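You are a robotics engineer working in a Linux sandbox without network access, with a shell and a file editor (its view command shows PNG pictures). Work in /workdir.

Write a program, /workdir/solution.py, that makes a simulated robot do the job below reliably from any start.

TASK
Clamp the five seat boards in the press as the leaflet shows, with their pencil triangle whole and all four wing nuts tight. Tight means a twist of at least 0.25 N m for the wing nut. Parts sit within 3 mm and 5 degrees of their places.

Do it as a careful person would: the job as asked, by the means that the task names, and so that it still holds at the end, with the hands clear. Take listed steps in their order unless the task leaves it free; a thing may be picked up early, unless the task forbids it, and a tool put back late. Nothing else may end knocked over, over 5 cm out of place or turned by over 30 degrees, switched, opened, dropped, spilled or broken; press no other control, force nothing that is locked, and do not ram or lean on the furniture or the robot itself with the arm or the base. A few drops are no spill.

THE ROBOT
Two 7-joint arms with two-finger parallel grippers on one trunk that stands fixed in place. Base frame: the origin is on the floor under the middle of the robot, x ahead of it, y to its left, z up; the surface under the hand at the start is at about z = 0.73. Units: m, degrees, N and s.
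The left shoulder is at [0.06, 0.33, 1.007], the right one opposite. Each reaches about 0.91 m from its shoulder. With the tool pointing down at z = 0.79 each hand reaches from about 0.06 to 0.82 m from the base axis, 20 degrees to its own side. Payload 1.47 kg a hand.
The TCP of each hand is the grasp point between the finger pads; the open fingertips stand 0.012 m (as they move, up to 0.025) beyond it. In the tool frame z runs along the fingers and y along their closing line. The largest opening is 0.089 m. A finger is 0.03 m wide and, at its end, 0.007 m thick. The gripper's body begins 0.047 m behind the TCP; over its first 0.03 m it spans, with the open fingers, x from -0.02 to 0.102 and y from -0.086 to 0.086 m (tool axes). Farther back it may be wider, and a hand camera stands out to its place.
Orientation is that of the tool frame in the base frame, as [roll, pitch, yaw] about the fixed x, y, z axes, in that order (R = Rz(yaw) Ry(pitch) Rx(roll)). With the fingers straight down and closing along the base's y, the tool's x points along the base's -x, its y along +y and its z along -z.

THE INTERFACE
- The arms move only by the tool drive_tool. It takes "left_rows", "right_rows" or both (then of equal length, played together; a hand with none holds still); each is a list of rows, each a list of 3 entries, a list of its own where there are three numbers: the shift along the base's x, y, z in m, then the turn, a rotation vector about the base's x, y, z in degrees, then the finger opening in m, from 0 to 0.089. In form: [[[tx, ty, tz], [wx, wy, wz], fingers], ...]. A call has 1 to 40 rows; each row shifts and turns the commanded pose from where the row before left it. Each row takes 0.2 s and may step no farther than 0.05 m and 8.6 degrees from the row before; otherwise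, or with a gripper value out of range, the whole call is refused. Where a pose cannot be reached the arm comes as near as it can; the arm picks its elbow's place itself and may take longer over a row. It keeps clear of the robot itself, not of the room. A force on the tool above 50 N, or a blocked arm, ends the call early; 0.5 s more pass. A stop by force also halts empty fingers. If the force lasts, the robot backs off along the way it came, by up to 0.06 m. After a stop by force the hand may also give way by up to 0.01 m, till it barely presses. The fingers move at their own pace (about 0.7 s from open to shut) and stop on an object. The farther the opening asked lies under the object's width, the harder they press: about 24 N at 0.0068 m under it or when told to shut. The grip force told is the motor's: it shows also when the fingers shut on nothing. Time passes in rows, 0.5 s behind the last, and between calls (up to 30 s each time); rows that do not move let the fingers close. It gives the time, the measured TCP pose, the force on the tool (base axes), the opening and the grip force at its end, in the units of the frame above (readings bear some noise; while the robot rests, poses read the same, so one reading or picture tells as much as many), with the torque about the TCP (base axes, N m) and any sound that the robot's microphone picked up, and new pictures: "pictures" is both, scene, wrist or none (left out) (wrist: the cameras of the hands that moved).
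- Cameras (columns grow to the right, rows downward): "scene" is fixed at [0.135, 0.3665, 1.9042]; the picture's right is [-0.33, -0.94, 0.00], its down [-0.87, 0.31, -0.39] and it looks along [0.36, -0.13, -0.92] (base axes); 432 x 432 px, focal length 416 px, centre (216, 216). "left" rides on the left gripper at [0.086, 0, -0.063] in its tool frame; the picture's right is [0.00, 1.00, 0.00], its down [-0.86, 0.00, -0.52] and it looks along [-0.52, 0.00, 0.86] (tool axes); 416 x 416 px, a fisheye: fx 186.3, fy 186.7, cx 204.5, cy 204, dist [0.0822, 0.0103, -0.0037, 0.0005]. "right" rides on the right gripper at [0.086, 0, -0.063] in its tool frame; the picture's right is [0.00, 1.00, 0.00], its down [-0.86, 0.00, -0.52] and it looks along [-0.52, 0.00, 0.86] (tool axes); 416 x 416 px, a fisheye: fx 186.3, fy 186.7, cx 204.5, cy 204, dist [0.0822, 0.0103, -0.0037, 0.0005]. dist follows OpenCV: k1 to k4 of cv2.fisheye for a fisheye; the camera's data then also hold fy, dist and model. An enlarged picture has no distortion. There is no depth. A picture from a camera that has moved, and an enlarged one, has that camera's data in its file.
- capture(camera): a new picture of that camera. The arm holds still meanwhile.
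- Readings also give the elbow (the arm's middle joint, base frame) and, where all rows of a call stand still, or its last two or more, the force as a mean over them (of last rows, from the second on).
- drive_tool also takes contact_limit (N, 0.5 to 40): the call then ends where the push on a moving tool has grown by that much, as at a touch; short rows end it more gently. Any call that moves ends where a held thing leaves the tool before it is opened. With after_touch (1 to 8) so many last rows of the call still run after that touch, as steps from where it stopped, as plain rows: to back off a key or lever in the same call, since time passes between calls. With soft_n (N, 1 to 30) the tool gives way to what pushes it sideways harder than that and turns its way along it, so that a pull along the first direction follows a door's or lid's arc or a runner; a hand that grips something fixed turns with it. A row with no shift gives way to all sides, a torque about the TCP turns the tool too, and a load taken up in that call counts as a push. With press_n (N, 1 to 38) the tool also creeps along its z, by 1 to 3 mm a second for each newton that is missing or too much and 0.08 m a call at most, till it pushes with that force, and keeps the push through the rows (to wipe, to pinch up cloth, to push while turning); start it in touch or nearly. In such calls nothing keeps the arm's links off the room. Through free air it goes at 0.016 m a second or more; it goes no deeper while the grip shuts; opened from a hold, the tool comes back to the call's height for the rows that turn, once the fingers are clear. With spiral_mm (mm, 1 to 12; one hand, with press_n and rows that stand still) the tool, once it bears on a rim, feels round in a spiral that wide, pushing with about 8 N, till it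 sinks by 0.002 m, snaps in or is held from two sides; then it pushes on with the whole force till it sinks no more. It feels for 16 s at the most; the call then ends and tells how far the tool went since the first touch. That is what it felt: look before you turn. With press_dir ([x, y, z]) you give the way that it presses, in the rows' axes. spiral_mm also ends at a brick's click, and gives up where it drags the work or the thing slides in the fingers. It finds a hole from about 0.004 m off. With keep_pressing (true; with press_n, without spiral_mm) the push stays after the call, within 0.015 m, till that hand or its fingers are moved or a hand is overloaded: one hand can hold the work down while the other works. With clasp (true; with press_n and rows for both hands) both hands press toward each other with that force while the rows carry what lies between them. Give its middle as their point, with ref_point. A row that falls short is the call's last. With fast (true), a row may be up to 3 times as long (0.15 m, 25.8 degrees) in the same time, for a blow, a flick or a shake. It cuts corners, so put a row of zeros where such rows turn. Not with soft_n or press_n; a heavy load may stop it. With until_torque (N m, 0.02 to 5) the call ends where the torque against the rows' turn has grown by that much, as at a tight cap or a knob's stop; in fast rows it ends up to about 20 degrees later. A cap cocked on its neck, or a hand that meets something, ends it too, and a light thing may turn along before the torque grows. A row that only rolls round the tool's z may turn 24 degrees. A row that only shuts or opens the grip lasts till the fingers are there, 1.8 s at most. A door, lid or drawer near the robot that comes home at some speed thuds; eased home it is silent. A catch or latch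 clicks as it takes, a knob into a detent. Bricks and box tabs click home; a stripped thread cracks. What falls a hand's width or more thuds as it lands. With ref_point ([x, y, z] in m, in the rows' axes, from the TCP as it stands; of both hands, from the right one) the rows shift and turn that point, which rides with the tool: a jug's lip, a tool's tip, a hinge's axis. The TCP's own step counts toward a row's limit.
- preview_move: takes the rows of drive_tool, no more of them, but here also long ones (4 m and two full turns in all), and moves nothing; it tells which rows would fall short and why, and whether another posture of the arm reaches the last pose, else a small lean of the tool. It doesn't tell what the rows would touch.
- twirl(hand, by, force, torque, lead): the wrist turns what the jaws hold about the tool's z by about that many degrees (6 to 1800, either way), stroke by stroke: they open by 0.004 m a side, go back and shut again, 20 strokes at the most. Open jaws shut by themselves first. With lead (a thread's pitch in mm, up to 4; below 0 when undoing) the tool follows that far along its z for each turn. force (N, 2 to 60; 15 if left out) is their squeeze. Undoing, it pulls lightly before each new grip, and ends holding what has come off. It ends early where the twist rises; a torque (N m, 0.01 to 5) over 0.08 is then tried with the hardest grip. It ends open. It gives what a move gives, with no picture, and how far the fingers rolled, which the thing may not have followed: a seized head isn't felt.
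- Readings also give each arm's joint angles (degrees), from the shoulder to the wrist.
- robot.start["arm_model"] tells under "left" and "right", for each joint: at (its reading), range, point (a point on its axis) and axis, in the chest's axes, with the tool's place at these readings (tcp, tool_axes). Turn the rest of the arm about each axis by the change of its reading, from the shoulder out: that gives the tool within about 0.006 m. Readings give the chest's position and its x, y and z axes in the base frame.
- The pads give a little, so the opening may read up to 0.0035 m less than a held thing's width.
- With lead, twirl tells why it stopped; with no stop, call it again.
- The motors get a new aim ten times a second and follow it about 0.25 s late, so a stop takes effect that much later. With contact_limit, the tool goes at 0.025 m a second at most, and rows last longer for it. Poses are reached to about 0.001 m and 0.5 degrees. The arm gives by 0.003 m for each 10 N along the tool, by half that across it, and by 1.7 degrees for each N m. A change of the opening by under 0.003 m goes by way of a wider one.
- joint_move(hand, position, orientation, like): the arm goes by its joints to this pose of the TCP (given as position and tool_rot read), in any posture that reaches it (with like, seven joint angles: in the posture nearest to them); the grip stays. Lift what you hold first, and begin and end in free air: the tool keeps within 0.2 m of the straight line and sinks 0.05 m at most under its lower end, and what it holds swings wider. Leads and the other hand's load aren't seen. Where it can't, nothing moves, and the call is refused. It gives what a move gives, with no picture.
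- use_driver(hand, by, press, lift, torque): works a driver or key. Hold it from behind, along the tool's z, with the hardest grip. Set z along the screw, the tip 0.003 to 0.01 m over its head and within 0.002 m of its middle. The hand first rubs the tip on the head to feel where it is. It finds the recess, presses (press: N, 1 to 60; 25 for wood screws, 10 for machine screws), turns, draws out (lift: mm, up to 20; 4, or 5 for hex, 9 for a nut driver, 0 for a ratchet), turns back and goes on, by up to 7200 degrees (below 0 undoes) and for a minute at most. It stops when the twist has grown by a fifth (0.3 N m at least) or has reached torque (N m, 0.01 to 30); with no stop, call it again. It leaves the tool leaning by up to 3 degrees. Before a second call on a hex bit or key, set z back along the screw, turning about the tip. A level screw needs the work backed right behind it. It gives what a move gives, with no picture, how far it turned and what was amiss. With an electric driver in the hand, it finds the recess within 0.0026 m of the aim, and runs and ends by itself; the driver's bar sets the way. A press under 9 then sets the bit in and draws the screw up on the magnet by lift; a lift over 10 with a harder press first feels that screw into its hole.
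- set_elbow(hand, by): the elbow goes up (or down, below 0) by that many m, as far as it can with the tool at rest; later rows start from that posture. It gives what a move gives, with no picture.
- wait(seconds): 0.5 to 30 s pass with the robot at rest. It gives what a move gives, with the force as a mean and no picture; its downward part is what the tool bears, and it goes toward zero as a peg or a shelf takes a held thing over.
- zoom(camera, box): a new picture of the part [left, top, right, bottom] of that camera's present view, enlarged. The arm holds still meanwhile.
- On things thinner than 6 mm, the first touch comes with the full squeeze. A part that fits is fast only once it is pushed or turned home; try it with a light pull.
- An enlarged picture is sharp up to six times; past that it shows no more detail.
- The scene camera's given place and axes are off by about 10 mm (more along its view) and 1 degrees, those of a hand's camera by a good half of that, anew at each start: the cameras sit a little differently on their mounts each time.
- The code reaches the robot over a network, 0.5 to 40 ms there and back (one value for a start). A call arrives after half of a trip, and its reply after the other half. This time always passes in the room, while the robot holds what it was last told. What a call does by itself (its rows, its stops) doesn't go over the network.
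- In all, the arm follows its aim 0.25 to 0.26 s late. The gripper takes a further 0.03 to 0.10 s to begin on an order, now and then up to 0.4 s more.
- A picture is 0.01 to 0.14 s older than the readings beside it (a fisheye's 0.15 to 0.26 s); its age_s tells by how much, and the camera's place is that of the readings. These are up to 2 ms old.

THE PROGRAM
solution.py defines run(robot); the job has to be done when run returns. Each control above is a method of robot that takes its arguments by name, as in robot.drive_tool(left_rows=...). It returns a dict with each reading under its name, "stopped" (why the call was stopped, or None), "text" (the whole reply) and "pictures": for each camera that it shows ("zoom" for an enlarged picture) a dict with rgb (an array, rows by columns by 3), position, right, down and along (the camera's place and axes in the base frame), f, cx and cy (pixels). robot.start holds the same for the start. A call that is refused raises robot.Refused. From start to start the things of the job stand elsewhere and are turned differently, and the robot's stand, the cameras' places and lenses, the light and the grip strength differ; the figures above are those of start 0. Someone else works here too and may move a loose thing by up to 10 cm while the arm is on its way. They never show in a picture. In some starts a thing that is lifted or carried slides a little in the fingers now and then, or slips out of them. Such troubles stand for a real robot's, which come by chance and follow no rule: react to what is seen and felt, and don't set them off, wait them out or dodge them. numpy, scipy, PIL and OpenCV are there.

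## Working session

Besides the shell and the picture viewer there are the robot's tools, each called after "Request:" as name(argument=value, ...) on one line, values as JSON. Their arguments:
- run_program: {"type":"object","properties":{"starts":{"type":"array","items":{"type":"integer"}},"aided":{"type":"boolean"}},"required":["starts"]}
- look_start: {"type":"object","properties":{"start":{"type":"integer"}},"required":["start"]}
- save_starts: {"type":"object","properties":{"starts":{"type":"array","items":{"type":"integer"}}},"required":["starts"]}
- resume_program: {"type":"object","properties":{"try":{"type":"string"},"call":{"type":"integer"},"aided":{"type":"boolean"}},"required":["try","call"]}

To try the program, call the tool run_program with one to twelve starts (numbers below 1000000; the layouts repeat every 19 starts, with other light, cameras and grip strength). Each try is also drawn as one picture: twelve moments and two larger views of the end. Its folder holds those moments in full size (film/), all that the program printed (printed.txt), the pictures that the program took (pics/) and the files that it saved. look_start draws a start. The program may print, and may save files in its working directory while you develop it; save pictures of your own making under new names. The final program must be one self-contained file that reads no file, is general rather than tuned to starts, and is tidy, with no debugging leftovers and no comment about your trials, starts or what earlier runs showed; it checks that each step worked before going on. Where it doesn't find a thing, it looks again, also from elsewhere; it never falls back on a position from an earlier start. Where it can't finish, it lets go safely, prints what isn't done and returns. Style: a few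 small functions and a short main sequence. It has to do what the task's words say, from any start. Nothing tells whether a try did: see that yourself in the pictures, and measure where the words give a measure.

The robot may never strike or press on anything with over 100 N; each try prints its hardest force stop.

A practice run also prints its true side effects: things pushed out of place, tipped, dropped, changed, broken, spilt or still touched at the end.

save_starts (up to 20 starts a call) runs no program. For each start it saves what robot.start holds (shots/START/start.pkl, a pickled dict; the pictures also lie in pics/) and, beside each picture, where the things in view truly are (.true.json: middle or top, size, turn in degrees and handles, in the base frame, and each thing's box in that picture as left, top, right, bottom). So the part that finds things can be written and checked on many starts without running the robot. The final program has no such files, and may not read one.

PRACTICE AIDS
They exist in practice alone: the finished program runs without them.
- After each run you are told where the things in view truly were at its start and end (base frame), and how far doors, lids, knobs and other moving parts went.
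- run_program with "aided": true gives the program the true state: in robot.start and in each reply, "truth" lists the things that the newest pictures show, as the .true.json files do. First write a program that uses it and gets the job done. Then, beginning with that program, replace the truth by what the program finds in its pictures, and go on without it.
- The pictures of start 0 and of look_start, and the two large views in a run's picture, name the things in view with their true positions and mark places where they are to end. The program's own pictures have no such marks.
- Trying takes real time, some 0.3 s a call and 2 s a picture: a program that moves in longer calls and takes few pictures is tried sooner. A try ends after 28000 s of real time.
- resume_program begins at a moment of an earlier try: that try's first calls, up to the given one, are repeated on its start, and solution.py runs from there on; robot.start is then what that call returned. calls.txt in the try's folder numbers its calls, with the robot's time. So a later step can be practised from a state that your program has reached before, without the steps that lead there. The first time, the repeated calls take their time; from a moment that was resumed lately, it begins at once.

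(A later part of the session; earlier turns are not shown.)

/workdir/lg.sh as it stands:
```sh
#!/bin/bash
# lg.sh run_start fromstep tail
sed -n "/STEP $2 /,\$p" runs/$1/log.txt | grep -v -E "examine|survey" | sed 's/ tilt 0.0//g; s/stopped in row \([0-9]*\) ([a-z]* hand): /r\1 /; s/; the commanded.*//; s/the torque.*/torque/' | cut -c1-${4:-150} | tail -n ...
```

```bash
cd /workdir && cat src/e_plan.py src/z_dev.py src/x_main.py
```

```text
# ---------------------------------------------------------------- choosing grips

Grip = collections.namedtuple("Grip", "cost pose width opening skew")
Plan = collections.namedtuple("Plan", "cost hand part grip goal")


def tip_pose(corner, pitch, opening):
    """The tool, leant about its closing line, with the fingertips' lowest corner at this point."""
    R = turn(Y, -pitch) @ turn(X, 180)
    return Pose(corner + np.copysign(0.016, pitch) * R[:, 0] - fingertip(opening) * R[:, 2], R)


def pad_corner(kind, pitch, depth):
    """Where the pads' lowest corner goes on a part, so that they hold it about its middle."""
    slope, side = np.radians(abs(pitch)), np.copysign(1, pitch)
    if kind is NUT:
        back = 0.016 + 0.01 * slope
        return np.array([-side * back * np.cos(slope), 0,
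                         0.0128 + 0.0085 * np.tan(slope) - back * np.sin(slope)])
    return np.array([-side * 0.016 * np.cos(slope) / (1 + abs(pitch) / 10), 0, kind.size[2] - depth])


@functools.cache
def grips(kind):
    """The ways to hold a part, as poses of the tool in the part's frame, cheapest first."""
    length, width = kind.size[:2]
    sides = {0: width, 180: width}
    shifts, skews, depths = [0], [0], [0.012, 0.007]
    if kind is WASHER:
        sides, depths = dict.fromkeys(range(0, 360, 15), width), [0.0065]
    elif kind is NUT:
        sides, skews, depths = {0: 0.004, 180: 0.004}, [0, 15, -15, 30, -30, 45, -45], [0]
    elif kind is WEDGE:
        sides |= {90: length, 270: length}
        shifts, skews, depths = [0, 0.02, -0.02], [0, 12, -12, 24, -24, 34, -34], [0.018, 0.032]
    else:
        shifts = np.linspace(-1, 1, 11) * (length / 2 - 0.03)
    found = []
    for (side, width), pitch, shift, skew, depth, slack in itertools.product(
            sides.items(), (0, 8, -8, 16, -16, 24, 32, 40, 47, 53, 60, 67), shifts, skews, depths, (0.018, 0.009)):
        spread = kind.size[1] if kind is NUT else width
        opening = spread + slack + 0.04 * abs(np.sin(np.radians(skew)))
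        if opening <= WIDE_OPEN + 1e-6 and not (side % 180 and shift):
            cost = abs(pitch) / (30 if length > 0.05 else 15) + abs(shift) / 0.08 + abs(skew) / 8
            cost += 0.3 * (slack < 0.01) + 0.4 * (depth != depths[0]) + 2 * (width > 0.06)
            cost += length / 2 - shift > 0.118 + 0.002 * pitch
            pose = tip_pose(pad_corner(kind, pitch, depth) + shift * X, pitch, width)
            found.append(Grip(cost, Pose(R=turn(Z, side)) @ pose, width, min(opening, WIDE_OPEN), skew))
    return sorted(found, key=lambda grip: grip.cost)


def tool_at(pose, grip):
    """Where the tool goes to take hold of a part; a skew grip turns the part as it shuts."""
    return (pose @ Pose(R=turn(Z, grip.skew)) if grip.skew else pose) @ grip.pose


def blocked(pose, openings, boxes, margin=0.0025):
    """Which of the boxes the hand would come too near to; the table counts as the last one."""
    hand = [box for opening in openings for box in hand_boxes(pose, opening)]
    body = min(box.corners()[:, 2].min() for box in hand[6:10])
    return np.append(gaps(hand, boxes) < margin, body < TABLE + 0.006)


def twist_cost(hand, pose):
    return abs(wrap(pose.yaw - hand.arm_bearing(pose.p))) / 200


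def picks(bench, hand, part, choice, boxes=None):
    """The grips of the choice with which this hand can take the part from where it lies."""
    boxes = bench.boxes(part) if boxes is None else boxes
    for grip in choice:
        pose = tool_at(part.pose, grip)
        if hand.reaches(pose) and not blocked(pose, [grip.opening], boxes).any():
            yield grip


def puts(bench, hand, kind, grip, goals, boxes):
    """Of the goals, the one to which the hand most easily brings a part in this grip, or None."""
    ways = []
    for goal in goals:
        on_stud = kind is NUT and goal.p[2] > TABLE + 0.01
        poses = [goal.shifted(0.002 * Z) @ spin @ grip.pose for spin in (NUT_STROKE if on_stud else [Pose()])]
        if all(hand.reaches(pose) for pose in poses + [poses[0].shifted(0.03 * Z)]):
            ways.append((twist_cost(hand, poses[len(poses) // 2]), goal, poses))
    for cost, goal, poses in sorted(ways, key=lambda way: way[0]):
        if not any(blocked(pose, [release_opening(kind, grip)], boxes).any() for pose in poses):
            return cost, goal
    return None


NUT_STROKE = [Pose(R=turn(Z, -angle)) for angle in (0, 25, 50, 75, 100)]


def release_opening(kind, grip):
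    return min(grip.width + (0.02 if kind is NUT else 0.006), WIDE_OPEN)


def final_grips(bench, kind, goals):
    """For each hand, the square grips that can bring a part to one of these goals and that are
    not much worse than the best."""
    plans, boxes = [], bench.boxes(*bench.loose(kind))
    for grip in grips(kind):
        if plans and grip.cost > plans[0].cost + 0.7:
            break
        if not grip.skew and grip.width < 0.06:
            for hand in bench.hands:
                way = puts(bench, hand, kind, grip, goals, boxes)
                if way:
                    plans.append(Plan(grip.cost + way[0], hand, None, grip, way[1]))
    return plans


def direct_plan(bench, parts, finals):
    """The cheapest way to take one of the parts straight to its goal, or None."""
    plans = [final._replace(part=part, cost=final.cost + twist_cost(final.hand, part.pose @ final.grip.pose)
                            + 3 * max(final.hand.stretch(part.pose @ final.grip.pose) - 0.6, 0))
             for part in parts for final in finals]
    return next((plan for plan in sorted(plans, key=lambda plan: plan.cost)
                 if any(picks(bench, plan.hand, plan.part, [plan.grip]))), None)


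def free_places(bench, part, keep_off=()):
    """Poses on the table where the part would lie well clear of everything, nearest first."""
    boxes = bench.boxes(part) + list(keep_off)
    spots = [np.array([x, y, TABLE]) for x in np.arange(0.3, 0.7, 0.04) for y in np.arange(-0.4, 0.63, 0.04)]
    handy = (part.pose.p + 2 * np.array([0.43, bench.press.p[1], TABLE])) / 3
    for spot in sorted(spots, key=lambda spot: np.linalg.norm(spot - handy)):
        poses = [flat(*spot, yaw) for yaw in range(0, 360, 30)]
        poses = [pose for pose in poses if (bench.has_room(part.kind.box(pose).corners()).all()
                                            and gaps([part.kind.box(pose)], boxes).min() > 0.028)]
        if poses:
            yield poses


def relay_plan(bench, part, finals=None, keep_off=()):
    """A way to set the part down elsewhere, such that one of the final grips can take it on."""
    firsts = sorted(((hand, grip) for hand in bench.hands
                     for grip in itertools.islice(picks(bench, hand, part, grips(part.kind)), 8)),
                    key=lambda first: first[1].cost + twist_cost(first[0], tool_at(part.pose, first[1])))
    boxes, stand_in = bench.boxes(part), Part(part.kind, part.pose)
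    for poses in free_places(bench, part, keep_off) if firsts else ():
        plans = []
        for pose in poses:
            stand_in.pose = pose
            onward = [final.cost + twist_cost(final.hand, pose @ final.grip.pose) for final in finals or ()
                      if final.hand.stretch(pose @ final.grip.pose) < ARM_SPAN - 0.02
                      and any(picks(bench, final.hand, stand_in, [final.grip], boxes))]
            for hand, grip in firsts if onward or not finals else ():
                way = puts(bench, hand, part.kind, grip, [pose], boxes)
                if way:
                    plans.append(Plan(grip.cost + way[0] + min(onward, default=0), hand, part, grip, pose))
                    break
        if plans:
            return min(plans, key=lambda plan: plan.cost)
    return None
# ---- development hooks
import pickle, time, traceback, os
np.set_printoptions(precision=4, suppress=True, linewidth=200)
DEV = dict(calls=0, clock=0, truth={}, bench=None, views=[])
LOGF = open('log.txt', 'w'); JOINTS = open('joints.txt', 'w')
def log(*a):
    print(f"[{DEV['calls']} {DEV['clock']:.0f}s]", *a, file=LOGF, flush=True)
class Spy:
    def __init__(self, robot):
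        self.r = robot; self.start = robot.start; self.Refused = robot.Refused
    def __getattr__(self, name):
        f = getattr(self.r, name)
        def call(**k):
            out = f(**k); DEV['calls'] += 1; DEV['clock'] = out.get('clock', DEV['clock'])
            T = out.get('truth')
            if T: DEV['last'] = T['things'] if isinstance(T, dict) else T
            if out.get('stopped'): log('   stop:', out['stopped'][:90].replace('the force on the tool changed by as much as was asked', 'touch'))
            if name in ('drive_tool', 'joint_move'):
                h = k.get('hand') or ('left' if 'left_rows' in k else 'right')
                print(DEV['calls'], h, out[h + '_position'], out[h + '_tool_rot'], out[h + '_joint angles'], out[h + '_width'], file=JOINTS, flush=True)
                for line in out['text'].split('\n'):
                    if 'out of reach' in line or 'sound' in line or 'heard' in line: log('   NOTE', line[:200])
            for key in out:
                if 'sound' in key and out[key]: log('   sound:', out[key])
            return out
        return call
def mm(v): return np.round(np.asarray(v) * 1000, 1).tolist()
def show(p): return f"{mm(p.p)} yaw {p.yaw:.1f} tilt {np.degrees(np.arccos(min(1, abs(p.R[2, 2])))):.1f}"
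def drawn(v, shape, pose, boxes=()):
    im = v.rgb.copy()
    e = pose(shape.edges(pose.inverse()(v.eye))); e = e[v.sees(e, boxes).all(1)]
    for a, b in v.project(e):
        cv2.line(im, tuple(((a * .75 + b * .25) * 16).astype(int)), tuple(((a * .25 + b * .75) * 16).astype(int)), (255, 0, 255), 1, cv2.LINE_AA, 4)
    return im
def save_fit(tag, views, kind, pose, score, boxes=()):
    os.makedirs('fits', exist_ok=True)
    im = np.hstack([drawn(v, kind.shape, pose, boxes) for v in views])
    cv2.imwrite(f"fits/{DEV['calls']:04d}_{tag}_{kind.name.replace(' ', '')}_{score:.2f}.jpg", im[..., ::-1])
def hook(name, after):
    f = globals()[name]
    def g(*a, **k):
        out = f(*a, **k); after(out, *a, **k); return out
    globals()[name] = g
def _located(out, views, kind, model, spans, boxes=()):
    DEV['views'].append((DEV['calls'], views, kind, out, boxes))
hook('locate', _located)
def flush_fit(tag):
    if DEV['views']:
        c, views, kind, out, boxes = max([v for v in DEV['views'] if v[2] is DEV['views'][-1][2]], key=lambda v: v[3][1])
        save_fit(tag, views, kind, *out, boxes); DEV['views'].clear()
        return f'{kind.name} {out[1]:.2f} {show(out[0])}'
hook('examine', lambda out, bench, hand, kind, pose: log('examine', flush_fit('ex')))
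hook('sighted', lambda out, bench, hand, part, *a, **k: log('sighted', out, flush_fit('si')))
hook('calibrate', lambda out, bench, hand, press: log('calibrate', hand.name, round(out, 2), show(hand.press), mm(hand.mount)))
hook('survey', lambda out, bench, hand, spot, heading=0: log('survey', hand.name, spot, heading, len(bench.parts)))
def dump(bench, name):
    state = dict(parts=[(p.kind.name, p.pose.p, p.pose.R, p.placed) for p in bench.parts],
                 fixtures=[(b.pose.p, b.pose.R, b.half) for b in bench.fixtures], press=(bench.press.p, bench.press.R),
                 hands=[(h.mount, h.press.p, h.press.R, h.shoulder, h.lens.__dict__ | dict(tool=(h.lens.tool.p, h.lens.tool.R))) for h in bench.hands], calls=DEV['calls'])
    os.makedirs('state', exist_ok=True); pickle.dump(state, open(f'state/{name}.pkl', 'wb'))
def desc(p):
    g = p.grip
    return f"{p.part.kind.name} {p.hand.name} pitch {np.degrees(np.arcsin(g.pose.R[2,0])):.0f} at {mm(g.pose.p)} open {g.opening:.3f} skew {g.skew} from {show(p.part.pose)}"
def restore(robot, path):
    s = pickle.load(open(path, 'rb')); start = dict(robot.start)
    first = pickle.load(open('/workdir/shots/0/start.pkl', 'rb'))
    start['arm_model'] = first['arm_model']; start['pictures'] = first['pictures']; start.setdefault('chest position', first['chest position'])
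    spy = Spy(robot); spy.start = start
    b = Bench(spy); DEV['calls'] = s['calls']; b.press = Pose(*s['press'])
    b.fixtures = [Box(Pose(p, R), -h, h) for p, R, h in s['fixtures']]
    kinds = {k.name: k for k in STOCK}
    for n, p, R, placed in s['parts']:
        b.parts.append(Part(kinds[n], Pose(p, R))); b.parts[-1].placed = placed
    for h, (m, p, R, sh, lens) in zip(b.hands, s['hands']):
        h.mount, h.press, h.shoulder = m, Pose(p, R), sh
        h.lens.__dict__.update(lens); h.lens.tool = Pose(*lens['tool']); h.opening = min(h.width, WIDE_OPEN)
    return b
def recover(bench):
    for hand in bench.hands:
        if hand.opening == 0 and hand.width > 0.002:
            raise RuntimeError('still holding')
        hand.fingers(min(hand.width + 0.01, WIDE_OPEN))
        hand.move(within_reach(hand, hand.pose.shifted(0.05 * Z)))
    hand = min(bench.hands, key=lambda h: abs(h.pose.p[1]) + (abs(h.pose.p[0] - 0.36) < 0.02))
    survey(bench, hand, hand.pose.p)
    if any(bench.missing(k) for k in STOCK): survey(bench, hand, hand.pose.p, 60)
    if any(bench.missing(k) for k in STOCK): raise RuntimeError('lost')


def run(robot):
    bench = Bench(Spy(robot))
    try:
        get_bearings(bench)
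        find_parts(bench, STOCK)
        steps = [(lay_board, i) for i in range(5)] + [(set_wedge,)] + [(lay_bar, x) for x in (0.075, -0.075)] + [(lay_washer, s) for s in STUDS] + [(screw_on, s, a) for s, a in zip(STUDS[::-1], (30, 50, 100, 100))]
        for k, (step, *args) in enumerate(steps):
            dump(bench, f'step{k}'); log('STEP', k, step.__name__)
            for attempt in range(3):
                try:
                    step(bench, *args)
                    break
                except Trouble as e:
                    log('TROUBLE', e, traceback.format_exc().split('\n')[-8:]); print('T', k, str(e)[:70])
                    if not any(w in str(e) for w in ('left the tool', 'not where', 'has moved')): return
                    recover(bench)
            else:
                return
        dump(bench, 'step16')
        print('done', DEV['clock'])
    except Exception as e:
        log(traceback.format_exc()); print('ERR', e)
```

```bash
cd /workdir && cat src/f_work.py
```

```text
# ---------------------------------------------------------------- taking and setting down

class Hold:
    """A part in a hand. `held` is the part's pose in the tool's frame."""

    def __init__(self, bench, plan):
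        self.bench, self.hand, self.part, self.grip = bench, plan.hand, plan.part, plan.grip
        self.held = plan.grip.pose.inverse()

    @property
    def pose(self):
        return self.hand.pose @ self.held

    def tool_for(self, pose):
        return pose @ self.held.inverse()

    def check(self):
        if not self.grip.width * 0.5 < self.hand.width < self.grip.width + 0.004:
            raise Trouble(f"the {self.part.kind.name} is not in the fingers")

    def take(self):
        bench, hand, part, grip = self.bench, self.hand, self.part, self.grip
        bench.use(hand)
        travel(bench, hand, within_reach(hand, tool_at(part.pose, grip).shifted(0.05 * Z)), grip.opening)
        if not sighted(bench, hand, part, 0.008):
            raise Trouble(f"the {part.kind.name} is not where it was")
        goal = tool_at(part.pose, grip)
        hand.settle(goal.shifted(0.02 * Z))
        if not hand.feel(goal, limit=4) and hand.pose.p[2] > goal.p[2] + 0.003:
            raise Trouble(f"something is in the way of the {part.kind.name}")
        before = part.pose
        if not sighted(bench, hand, part, 0.004) or np.linalg.norm(part.pose.p - before.p) > 0.003:
            raise Trouble(f"the {part.kind.name} has moved")
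        if not hand.stopped:
            hand.settle(tool_at(part.pose, grip))
        hand.fingers(0)
        self.check()
        part.pose = flat(*part.pose.p, part.pose.yaw + grip.skew)
        sighted(bench, hand, part, 0.01 if grip.skew else 0.004)
        self.held = hand.pose.inverse() @ part.pose

    def look(self):
        """See whether the part has slid in the fingers, and note how it sits now."""
        self.check()
        hand, kind = self.hand, self.part.kind
        pinch, down = (fingertip(hand.width) - 0.005) * Z, unit(-Z @ hand.pose.R * (1, 0, 1))

        def sitting(n):
            slid = n[0] * down + n[1] * np.cross(Y, down)
            return hand.pose @ self.held.turned(turn(Y, n[2]), pinch).shifted(slid)

        views = close_ups(hand, kind, self.pose, 0.016)
        pose, score = locate(views, kind, sitting, (0.012, 0.0015, min(15, 1.5 / kind.size[0])))
        moved = np.concatenate([Edges(view, kind.shape, self.pose, 0.001).shift(pose) for view in views])
        seen = hand.pose.inverse() @ pose
        log('   in hand', round(score, 2), mm(pose.p - self.pose.p), turn_between(self.held.R, seen.R).round(2), 'moved', mm(np.abs(moved).max()), flush_fit('hand'))
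        if score > SEEN and np.abs(moved).max() > 0.001:
            self.held = hand.pose.inverse() @ pose

    def bring(self, pose, above=0.02):
        """Carry the part over this pose, see how it sits, and bring it exactly there."""
        travel(self.bench, self.hand, self.tool_for(pose.shifted(above * Z)), None, self.part, self.held)
        self.look()
        self.hand.settle(self.tool_for(pose))

    def lower(self, goal, limit, step=0.003):
        """Lower the part till it touches. Returns how far above the goal it is then."""
        self.hand.feel(self.tool_for(goal.shifted(-0.003 * Z)), limit=limit, step=step)
        self.check()
        log('   lowered', mm(self.pose.p - goal.p), self.hand.force)
        return self.pose.p[2] - goal.p[2]

    def release(self):
        self.part.pose = flat(*self.pose.p, self.pose.yaw)
        self.hand.fingers(release_opening(self.part.kind, self.grip))
        self.hand.move(within_reach(self.hand, self.hand.pose.shifted(0.03 * Z)))


def set_down(hold, goal):
    hold.bring(goal.shifted(0.008 * Z))
    if hold.lower(goal, 3) > 0.006:
        raise Trouble(f"something lies under the {hold.part.kind.name}")
    hold.release()
    hold.part.pose = flat(*hold.part.pose.p[:2], TABLE, hold.part.pose.yaw)
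    if not sighted(hold.bench, hold.hand, hold.part):
        raise Trouble(f"the {hold.part.kind.name} does not lie as it was set down")


def fingertips_at(bench, corner, headings, boxes, opening=0.0, along=(0, 0, 0), first=None):
    """A hand and an easy pose of it with the fingertips' lowest corner at this point."""
    hands = sorted(bench.hands, key=lambda hand: (hand is not first, np.linalg.norm(hand.shoulder - corner)))
    for pitches in ((0, 8, 16), (24, 32, 40, 47, 53, 58)):
        for hand, pitch in itertools.product(hands, pitches):
            for heading in headings(hand):
                back = 0.016 / (1 + pitch / 10) * X
                pose = flat(*corner, heading) @ tip_pose(-back, pitch, opening)
                ways = [pose, pose.shifted(along), pose.shifted(0.02 * Z)]
                if all(hand.reaches(way) and not blocked(way, [opening], boxes, 0.001).any() for way in ways):
                    return hand, pose
    return None


def drag_plan(bench, part, boxes):
    """A hand, a pose on top of the part and a pull that draws it towards that hand's shoulder."""
    shoulder = min((hand.shoulder for hand in bench.hands), key=lambda p: np.linalg.norm(p - part.pose.p))
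    pull = 0.05 * unit((shoulder - part.pose.p) * (1, 1, 0))
    room = np.maximum(part.kind.size / 2 - 0.012, 0) * (0.5, 1, 0)
    for step in np.arange(0, 0.06, 0.006):
        spot = part.pose(np.clip(step * unit(pull) @ part.pose.R, -room, room) + part.kind.size[2] * Z)
        way = fingertips_at(bench, spot, lambda hand: [hand.arm_bearing(spot)], boxes, 0.0, pull)
        if way:
            return *way, pull
    return None


def drag(bench, part, hand, pose, pull):
    """Draw a part that lies too far off to be gripped nearer, with the fingertips on its top."""
    bench.use(hand)
    travel(bench, hand, within_reach(hand, pose.shifted(0.04 * Z)), 0.0)
    before = part.pose
    if not sighted(bench, hand, part, 0.008):
        raise Trouble(f"the {part.kind.name} is not where it was")
    pose = pose.shifted(part.pose.p - before.p)
    hand.move(pose.shifted(0.008 * Z))
    hand.feel(pose.shifted(-0.004 * Z), limit=2, step=0.002)
    log('   touch', mm(hand.pose.p - pose.p), hand.force)
    hand.drive([hand.pose] * 3 + hand.route(hand.pose.shifted(pull), step=0.006), press_n=7, press_dir=[0, 0, -1])
    log('   dragged', mm(hand.pose.p - pose.p), hand.force)
    hand.shift(0.04 * Z)
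    part.pose = part.pose.shifted(pull)
    if not sighted(bench, hand, part, 0.015):
        raise Trouble(f"the {part.kind.name} did not come along")


def relay(bench, plan):
    hold = Hold(bench, plan)
    hold.take()
    set_down(hold, plan.goal)


def bring_nearer(bench, part, finals, keep_off=(), depth=0):
    """Make one move that brings a part closer to being gripped. Returns whether there was one."""
    plan = relay_plan(bench, part, finals, keep_off)
    if plan:
        log('RELAY', desc(plan), show(plan.goal))
        relay(bench, plan)
        return True
    standing = bench.boxes(*bench.loose())
    others = [other for other in bench.loose() if other is not part]
    needed = [box for hand in bench.hands
              for grip in itertools.islice(picks(bench, hand, part, grips(part.kind), standing), 1)
              for box in hand_boxes(tool_at(part.pose, grip), grip.opening)]
    way = None if needed else drag_plan(bench, part, standing)
    if way:
        needed = [box for s in (0, 0.5, 1) for box in hand_boxes(way[1].shifted(s * way[2]), 0.0)
                  + [part.kind.box(part.pose.shifted(s * way[2]))]]
    if not needed:
        return False
    blockers = [other for other in others if gaps(needed, [other.box])[0] < 0.005]
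    if blockers:
        return depth < 3 and any(bring_nearer(bench, other, None, [*keep_off, *needed], depth + 1)
                                 for other in blockers)
    if way:
        log('DRAG', part.kind.name, show(part.pose), mm(way[2]), np.degrees(np.arccos(-way[1].R[2, 2])).round())
        drag(bench, part, *way)
    return bool(way)


def fetch(bench, kind, goals):
    """Get a part of this kind into a hand that can bring it to one of the goals."""
    finals = final_grips(bench, kind, goals)
    for _ in range(8):
        if not bench.loose(kind):
            find_parts(bench, [kind])
        plan = direct_plan(bench, bench.loose(kind), finals)
        if plan:
            log('TAKE', desc(plan), show(plan.goal))
            hold = Hold(bench, plan)
            hold.take()
            return hold, plan.goal
        nearest = sorted(bench.loose(kind), key=lambda part: min(
            np.linalg.norm(part.pose.p - hand.shoulder) for hand in bench.hands))
        if not any(bring_nearer(bench, part, finals) for part in nearest):
            break
    raise Trouble(f"no {kind.name} is found within reach")


# ---------------------------------------------------------------- the steps of the leaflet

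def press_for(bench, hand, pose):
    """A pose at the press, as this hand's own camera places the press."""
    return hand.press @ bench.press.inverse() @ pose


def lay_board(bench, index):
    kind = BOARDS[index]
    home = bench.press @ flat(0, TRAY[1] / 2 - sum(BOARD_WIDTHS[:index]) - kind.size[1] / 2, FLOOR)
    gap = 0.016 if kind is BOARDS[-1] else 0.024
    hold, goal = fetch(bench, kind, [home @ Pose(-gap * Y)])
    goal = press_for(bench, hold.hand, goal) @ Pose(-0.0008 * X)
    tilted = goal.turned(turn(-goal.R[:, 1], 4), goal(-0.11 * X)).shifted(0.003 * Z)
    hold.bring(tilted.shifted(0.006 * X + 0.014 * Z))
    way = [tilted.shifted(0.006 * X), tilted, goal.shifted(0.003 * Z)]
    if not hold.hand.feel(*map(hold.tool_for, way), limit=12, step=0.003) or hold.lower(goal, 4) > 0.002:
        raise Trouble(f"{kind.name} does not go into the tray")
    hold.release()
    hold.part.pose = goal
    close_gap(bench, hold.part, home, hold.hand)


def close_gap(bench, part, home, hand):
    """Push a board in the tray to the left, against the wall or the board before it."""
    for _ in range(3):
        if not sighted(bench, hand, part, 0.005):
            raise Trouble(f"{part.kind.name} does not lie flat in the tray")
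        gap = home.inverse()(part.pose.p)[1]
        log('   gap', mm(home.inverse()(part.pose.p)))
        if gap > -0.0012:
            part.placed = True
            return
        push = (0.005 - gap) * home.R[:, 1]
        height = RIM - FLOOR + 0.002 if part.kind is BOARDS[-1] else 0.005
        tip = home((0, gap - part.kind.size[1] / 2 - 0.021, height))
        hand, pose = fingertips_at(bench, tip, lambda hand: [home.yaw - 90 * hand.side],
                                   bench.boxes(part), 0, push, hand)
        bench.use(hand)
        travel(bench, hand, pose.shifted(0.02 * Z), 0.0)
        hand.feel(pose, pose.shifted(push + 0.004 * home.R[:, 1]), limit=6, step=0.003)
        log('   pushed', mm(hand.pose.p - pose.p - push), hand.force)
        hand.shift(-0.003 * home.R[:, 1])
        part.pose = home.shifted(min(home.inverse()(hand.pose.p - pose.p + part.pose.p)[1] - 0.003, 0) * home.R[:, 1])
        travel(bench, hand, within_reach(hand, Pose(home((0, -0.06, 0.11)), hand.pose.R)), 0.07)
    raise Trouble(f"{part.kind.name} does not slide home")


def set_wedge(bench):
    home = bench.press @ flat(0, (WEDGE.size[1] - TRAY[1]) / 2, FLOOR)
    hold, goal = fetch(bench, WEDGE, [home, home @ flat(0, 0, 0, 180)])
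    goal = press_for(bench, hold.hand, goal)
    hold.bring(goal.shifted(0.024 * Z))
    if hold.lower(goal, 15, 0.002) > 0.0015:
        raise Trouble("the wedge does not go down")
    hold.release()
    hold.part.pose, hold.part.placed = goal, True
    sighted(bench, hold.hand, hold.part, 0.003)


def over_stud(hold, goal):
    """Bring the part's hole to just above the stud."""
    top = goal.shifted((TABLE + STUD_TOP - goal.p[2]) * Z)
    hold.bring(top.shifted(0.006 * Z))
    return top


def slip_over(bench, kind, goals):
    hold, goal = fetch(bench, kind, goals)
    hand, goal = hold.hand, press_for(bench, hold.hand, goal)
    over_stud(hold, goal)
    if hold.lower(goal, 4) > 0.007:
        hand.drive([hand.pose] * 3, press_n=8, press_dir=[0, 0, -1], spiral_mm=4)
        log('   spiral', mm(hold.pose.p - goal.p), hand.force)
        if hold.lower(hold.pose.shifted((goal.p[2] - hold.pose.p[2]) * Z), 6) > 0.007:
            raise Trouble(f"the {kind.name} does not go over the stud")
    hold.release()
    hold.part.pose, hold.part.placed = goal, True
    sighted(bench, hold.hand, hold.part, 0.003)


def lay_bar(bench, x):
    slip_over(bench, BAR, [bench.press @ flat(x, 0, FLOOR + 0.02, yaw) for yaw in (90, -90)])


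def lay_washer(bench, stud):
    slip_over(bench, WASHER, [bench.press @ flat(*stud, FLOOR + 0.046, yaw) for yaw in range(0, 360, 10)])


# ---------------------------------------------------------------- the wing nuts

def screwed(pose, stud, degrees):
    """The pose, turned clockwise about the stud and lowered as the thread leads."""
    return pose.turned(turn(Z, -degrees), stud).shifted(-degrees / 360 * PITCH * Z)


def stroke_length(hand, tool, stud):
    """How far the hand can turn a nut from this pose of the tool."""
    return 10 * next((k - 1 for k in range(28) if not hand.reaches(screwed(tool, stud, 10 * k))), 27)


def twist(hand, stud):
    """The torque with which the hand turns the nut on this stud."""
    return hand.torque[2] + np.cross(hand.pose.p - stud, hand.force)[2]


def wring(hand, stud, degrees, step, **options):
    """Turn the tool about the stud. Returns how far it went."""
    before = hand.heading
    poses = [screwed(hand.pose, stud, angle) for angle in np.linspace(0, degrees, int(degrees / step) + 2)[1:]]
    hand.drive(poses, **options)
    log('   wring', degrees, round(before - hand.heading, 1), 'twist', round(twist(hand, stud), 3), hand.torque, hand.force, hand.width, mm(hand.pose.p - stud))
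    return before - hand.heading


def start_nut(bench, stud, first):
    goals = [bench.press @ flat(*stud, STUD_TOP, yaw) for yaw in range(0, 360, 10)]
    hold, goal = fetch(bench, NUT, goals)
    hand, goal = hold.hand, press_for(bench, hold.hand, goal)
    over_stud(hold, goal)
    hold.lower(goal.shifted(-0.002 * Z), 2.5, 0.0015)
    log('   room', stroke_length(hand, hand.pose, goal.p))
    for _ in range(3):
        hand.drive([hand.pose] * 2, press_n=4, press_dir=[0, 0, -1])
        log('   pressed', mm(hold.pose.p - goal.p), hand.force)
        wring(hand, goal.p, min(first, stroke_length(hand, hand.pose, goal.p)), 6, press_n=4, press_dir=[0, 0, -1])
        log('   turned', mm(hold.pose.p - goal.p))
        free = hand.feel(hand.pose.shifted(0.005 * Z), limit=7, step=0.001)
        log('   pull', free, mm(hold.pose.p - goal.p), hand.force)
        if not free:
            hold.part.pose, hold.part.placed = flat(*goal.p[:2], goal.p[2] - 0.002, hold.pose.yaw), True
            return hand, hold.part
    raise Trouble("the wing nut does not take the thread")


@functools.cache
def wing_grips():
    """Grips that turn a nut on its stud: on the flats of its wings, or across their tips."""
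    found = []
    for pitch, side in itertools.product((0, 8, 16, 24, 32, 40), (0, 90, 180, 270)):
        width, R = (0.043 if side % 180 else 0.004), turn(Y, -pitch) @ turn(X, 180)
        pose = (Pose(0.015 * Z - (fingertip(width) - 0.008) * R[:, 2], R) if side % 180
                else tip_pose(pad_corner(NUT, pitch, 0), pitch, width))
        found.append(Grip(pitch, Pose(R=turn(Z, side)) @ pose, width, 0.056, 0))
    return found


def grip_wings(bench, hand, nut):
    """Take a new hold of a nut on its stud. Returns the hand and how far it can turn the nut."""
    def merit(way):
        other, grip = way
        stud = press_for(bench, other, nut.pose) if other is not hand else nut.pose
        return stroke_length(other, stud @ grip.pose, stud.p) - 2 * grip.cost - 80 * (other is not hand)

    other, grip = max(itertools.product([hand], wing_grips()), key=merit)
    hand.fingers(grip.opening)
    start = nut.pose @ grip.pose
    hand.move(start)
    hand.settle(start)
    hand.fingers(0)
    log('   grip', grip.cost, grip.width, hand.width, hand.force, hand.torque, hand.joints)
    if abs(hand.width - grip.width) > 0.006:
        raise Trouble("the wing nut is not between the fingers")
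    return stroke_length(hand, start, nut.pose.p)


def screw_on(bench, stud, first=100):
    hand, nut = start_nut(bench, stud, first)
    total = 0
    while total < 3600:
        room = grip_wings(bench, hand, nut)
        gone = wring(hand, nut.pose.p, room, 8 if total < 1700 else 4, until_torque=0.1)
        nut.pose, total = screwed(nut.pose, nut.pose.p, gone), total + gone
        if hand.stopped:
            break
    log('SEATED after', total)
    for _ in range(25):
        if stroke_length(hand, hand.pose, nut.pose.p) < 10:
            grip_wings(bench, hand, nut)
        nut.pose = screwed(nut.pose, nut.pose.p, wring(hand, nut.pose.p, 4, 1))
        if abs(twist(hand, nut.pose.p)) > 0.45:
            break
    hand.fingers(0.056)
    hand.shift(0.04 * Z)
    nut.pose = flat(*nut.pose.p[:2], TABLE + FLOOR + 0.054, nut.pose.yaw)
    sighted(bench, hand, nut, 0.003)
```

```bash
cd /workdir && ./lg.sh 016_start3 12 30 260; echo; tail -8 runs/016_start3/joints.txt; echo ------; ./lg.sh 016_start6 6 30 260; tail -6 runs/016_start6/joints.txt
```

```text
[665 812s] STEP 12 screw_on
[665 812s] TAKE wing nut left pitch 0 at [-0.0, -0.0, 37.2] open 0.035 skew 0 from [341.4, -300.3, 730.0] yaw 105.1 [570.8, -55.5, 815.5] yaw -169.8
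[667 817s] UNWIND right [-17.5 -28.3  -7.6 134.2  -3.9  73.9 -23.2] [358.9, -481.5, 1022.3]
[668 818s]    -> [-26.7 -27.9   0.2 134.5  -0.1  73.4 -26.6] [360.4, -480.1, 1020.0]
[670 824s] sighted True wing nut 0.87 [340.9, -299.6, 730.0] yaw 105.9
[676 829s] sighted True wing nut 0.81 [340.9, -299.3, 730.0] yaw 105.8
[682 834s] sighted True wing nut 0.89 [340.0, -300.1, 730.0] yaw 107.4
[684 843s]    in hand 1.0 [-0.3, -0.1, -0.1] [ 0.  -0.7  0. ] moved 0.1 wing nut 1.00 [570.7, -55.3, 840.5] yaw -169.9 tilt 0.6
[689 848s]    stop: r7 touch; the c
[689 848s]    lowered [-1.3, 0.0, -0.4] [-1.4  0.6 -2.7]
[689 848s]    room 190
[690 849s]    pressed [-0.9, -0.3, -2.4] [-6.1  3.8  4.6]
[691 851s]    wring 30 29.6 twist 0.006 [0.14 0.23 0.01] [-4.6  4.   3.8] 0.004 [-2.0, 0.8, 34.2]
[691 851s]    turned [-1.4, 0.2, -2.6]
[692 852s]    stop: r2 touch; the c
[692 852s]    pull False [-1.4, 0.2, -2.6] [-2.7  2.4  0.3]
[699 862s]    grip 0 0.043 0.0438 [0.3 0.7 0.4] [-0.02  0.01  0.02] [ 65.   47.5 -40.9  79.1  32.   65.   90.6]
[700 869s]    wring 250 249.9 twist 0.05 [-0.03 -0.03  0.05] [-2.5  1.6  0.7] 0.0438 [-0.4, 0.3, 30.1]
[707 883s]    grip 0 0.004 0.0041 [-2.  -0.2  0.4] [ 0.    0.02 -0.02] [ 66.   48.4 -43.5  78.2  34.4  67.1 109.4]
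[708 890s]    wring 270 270.2 twist 0.037 [ 0.09 -0.11  0.04] [-1.2  3.2  0.4] 0.0041 [-1.1, 0.5, 36.2]
[715 904s]    grip 0 0.043 0.0433 [ 0.1 -0.1 -0.4] [ 0.01 -0.03  0.04] [ 67.   49.1 -44.4  79.2  35.5  65.7 108.2]
[716 912s]    wring 270 270.1 twist 0.01 [-0.02  0.03  0.01] [-2.5  1.  -1.5] 0.0433 [-0.7, 0.4, 29.0]
[723 926s]    grip 0 0.004 0.0036 [-2.3  0.2  0.3] [-0.03  0.07 -0.01] [ 66.8  48.9 -44.5  78.5  35.2  66.8 108.6]
[724 934s]    wring 270 270.0 twist 0.031 [-0.01 -0.13  0.03] [-4.7  0.5 -0.6] 0.0036 [-1.2, 0.3, 35.9]
[731 949s]    grip 0 0.043 0.0438 [-0.5 -0.6  0. ] [0.01 0.02 0.01] [ 66.1  48.5 -42.6  79.3  33.7  65.1 109.2]
[732 956s]    wring 270 269.9 twist 0.048 [0.09 0.06 0.05] [-3.3  2.2  0.7] 0.0438 [-1.0, 0.1, 29.7]
[739 971s]    grip 0 0.004 0.004 [-2.5 -1.6  0.7] [-0.03  0.   -0.04] [ 65.2  48.1 -41.8  78.3  33.2  66.1 110. ]
[740 978s]    wring 270 269.9 twist 0.042 [ 0.06 -0.08  0.04] [-4.9  1.5  1. ] 0.004 [0.7, 0.2, 36.1]
[746 992s] TROUBLE the left hand falls short of its goal ['    room = grip_wings(bench, hand, nut)', '  File "solution.py", line 1448, in grip_wings', '    hand.settle(start)', '    ~~~~~~~~~~~^^^^^^^', '  File "solution.py", line 298, in settle', '    raise T

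739 left [0.5702, -0.0567, 0.846] [-179.7, 0.2, 90.5] [65.2, 48.1, -41.8, 78.3, 33.2, 66.1, 110.0] 0.004
740 left [0.5715, -0.0553, 0.845] [179.8, -0.1, -179.4] [33.2, 40.5, 5.3, 79.6, -4.1, 60.3, -140.1] 0.004
741 left [0.5712, -0.0555, 0.8451] [179.9, 0.0, -179.3] [33.2, 40.4, 5.3, 79.8, -4.1, 60.1, -140.0] 0.0566
742 left [0.5726, -0.0545, 0.8382] [-179.7, 0.0, 90.5] [65.2, 49.1, -42.2, 78.3, 34.1, 65.7, 109.3] 0.0566
743 left [0.571, -0.056, 0.8383] [-179.7, 0.1, 90.4] [65.3, 49.1, -42.1, 78.4, 34.0, 65.6, 109.4] 0.0566
744 left [0.5705, -0.0552, 0.8384] [179.6, 0.0, 90.4] [66.1, 48.5, -42.5, 79.6, 33.8, 64.4, 109.4] 0.0566
745 left [0.5714, -0.055, 0.8382] [-180.0, -0.3, 90.9] [65.6, 49.1, -42.4, 78.5, 33.8, 65.4, 110.0] 0.0566
746 left [0.5717, -0.057, 0.8396] [-179.8, 0.1, 90.3] [65.2, 49.0, -42.1, 78.1, 33.9, 65.8, 109.5] 0.0566
------
[454 544s] STEP 6 lay_bar
[454 544s] TAKE bar left pitch 0 at [-55.6, 0.0, 38.4] open 0.048 skew 0 from [621.2, -31.4, 730.0] yaw 173.4 [720.2, 196.2, 772.0] yaw 89.9
[454 544s] UNWIND right [-26.9 -27.9   0.4 134.5   0.1  73.4 -26.8] [360.5, -479.8, 1020.2]
[455 545s]    -> [-26.8 -27.8   0.3 134.4   0.   73.5 -26.8] [360.5, -479.9, 1020.3]
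[457 548s]    NOTE left hand out of reach, approached as far as the arm can: row 4 (row 4: joint 1 at its end (1 is at the shoulder); short by 0.019 m and 1.0 degrees)
[460 548s] sighted True bar 0.86 [621.6, -30.1, 730.0] yaw 173.5
[461 549s]    NOTE left hand out of reach, approached as far as the arm can: row 1 (row 1: joint 1 at its end (1 is at the shoulder); short by 0.016 m and 1.0 degrees)
[462 549s]    NOTE left hand out of reach, approached as far as the arm can: row 1 (row 1: joint 1 at its end (1 is at the shoulder); short by 0.014 m and 1.0 degrees)
[463 550s]    NOTE left hand out of reach, approached as far as the arm can: row 1 (row 1: joint 1 at its end (1 is at the shoulder); short by 0.015 m and 1.0 degrees)
[464 551s]    NOTE left hand out of reach, approached as far as the arm can: row 1 (row 1: joint 1 at its end (1 is at the shoulder); short by 0.015 m and 1.0 degrees)
[464 551s] TROUBLE the left hand falls short of its goal ['    ~~~~~~~~~^^', '  File "solution.py", line 1130, in take', '    hand.settle(goal.shifted(0.02 * Z))', '    ~~~~~~~~~~~^^^^^^^^^^^^^^^^^^^^^^^^', '  File "solution.py", line 298, in settle', '    rai
456 left [0.6457, 0.0873, 0.8378] [179.9, -0.2, -0.3] [165.0, -55.5, -122.3, 80.1, -47.7, 70.2, 46.9] 0.0357
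457 left [0.6617, 0.0114, 0.8309] [-179.8, 0.2, -4.0] [175.4, -82.0, -90.8, 58.1, -82.8, 93.8, 49.7] 0.0477
461 left [0.6627, 0.0106, 0.83] [-179.8, 0.1, -4.0] [175.6, -82.0, -90.9, 57.8, -82.8, 93.7, 49.5] 0.0477
462 left [0.6625, 0.0108, 0.829] [-179.8, 0.1, -4.0] [175.6, -82.1, -90.9, 57.9, -82.8, 93.6, 49.6] 0.0477
463 left [0.6631, 0.0096, 0.8281] [179.8, -0.1, -4.0] [175.3, -83.5, -88.7, 58.3, -85.2, 94.3, 49.8] 0.0477
464 left [0.6631, 0.0097, 0.8271] [179.8, -0.2, -4.0] [175.1, -83.6, -88.8, 58.6, -85.2, 94.1, 49.9] 0.0477
```

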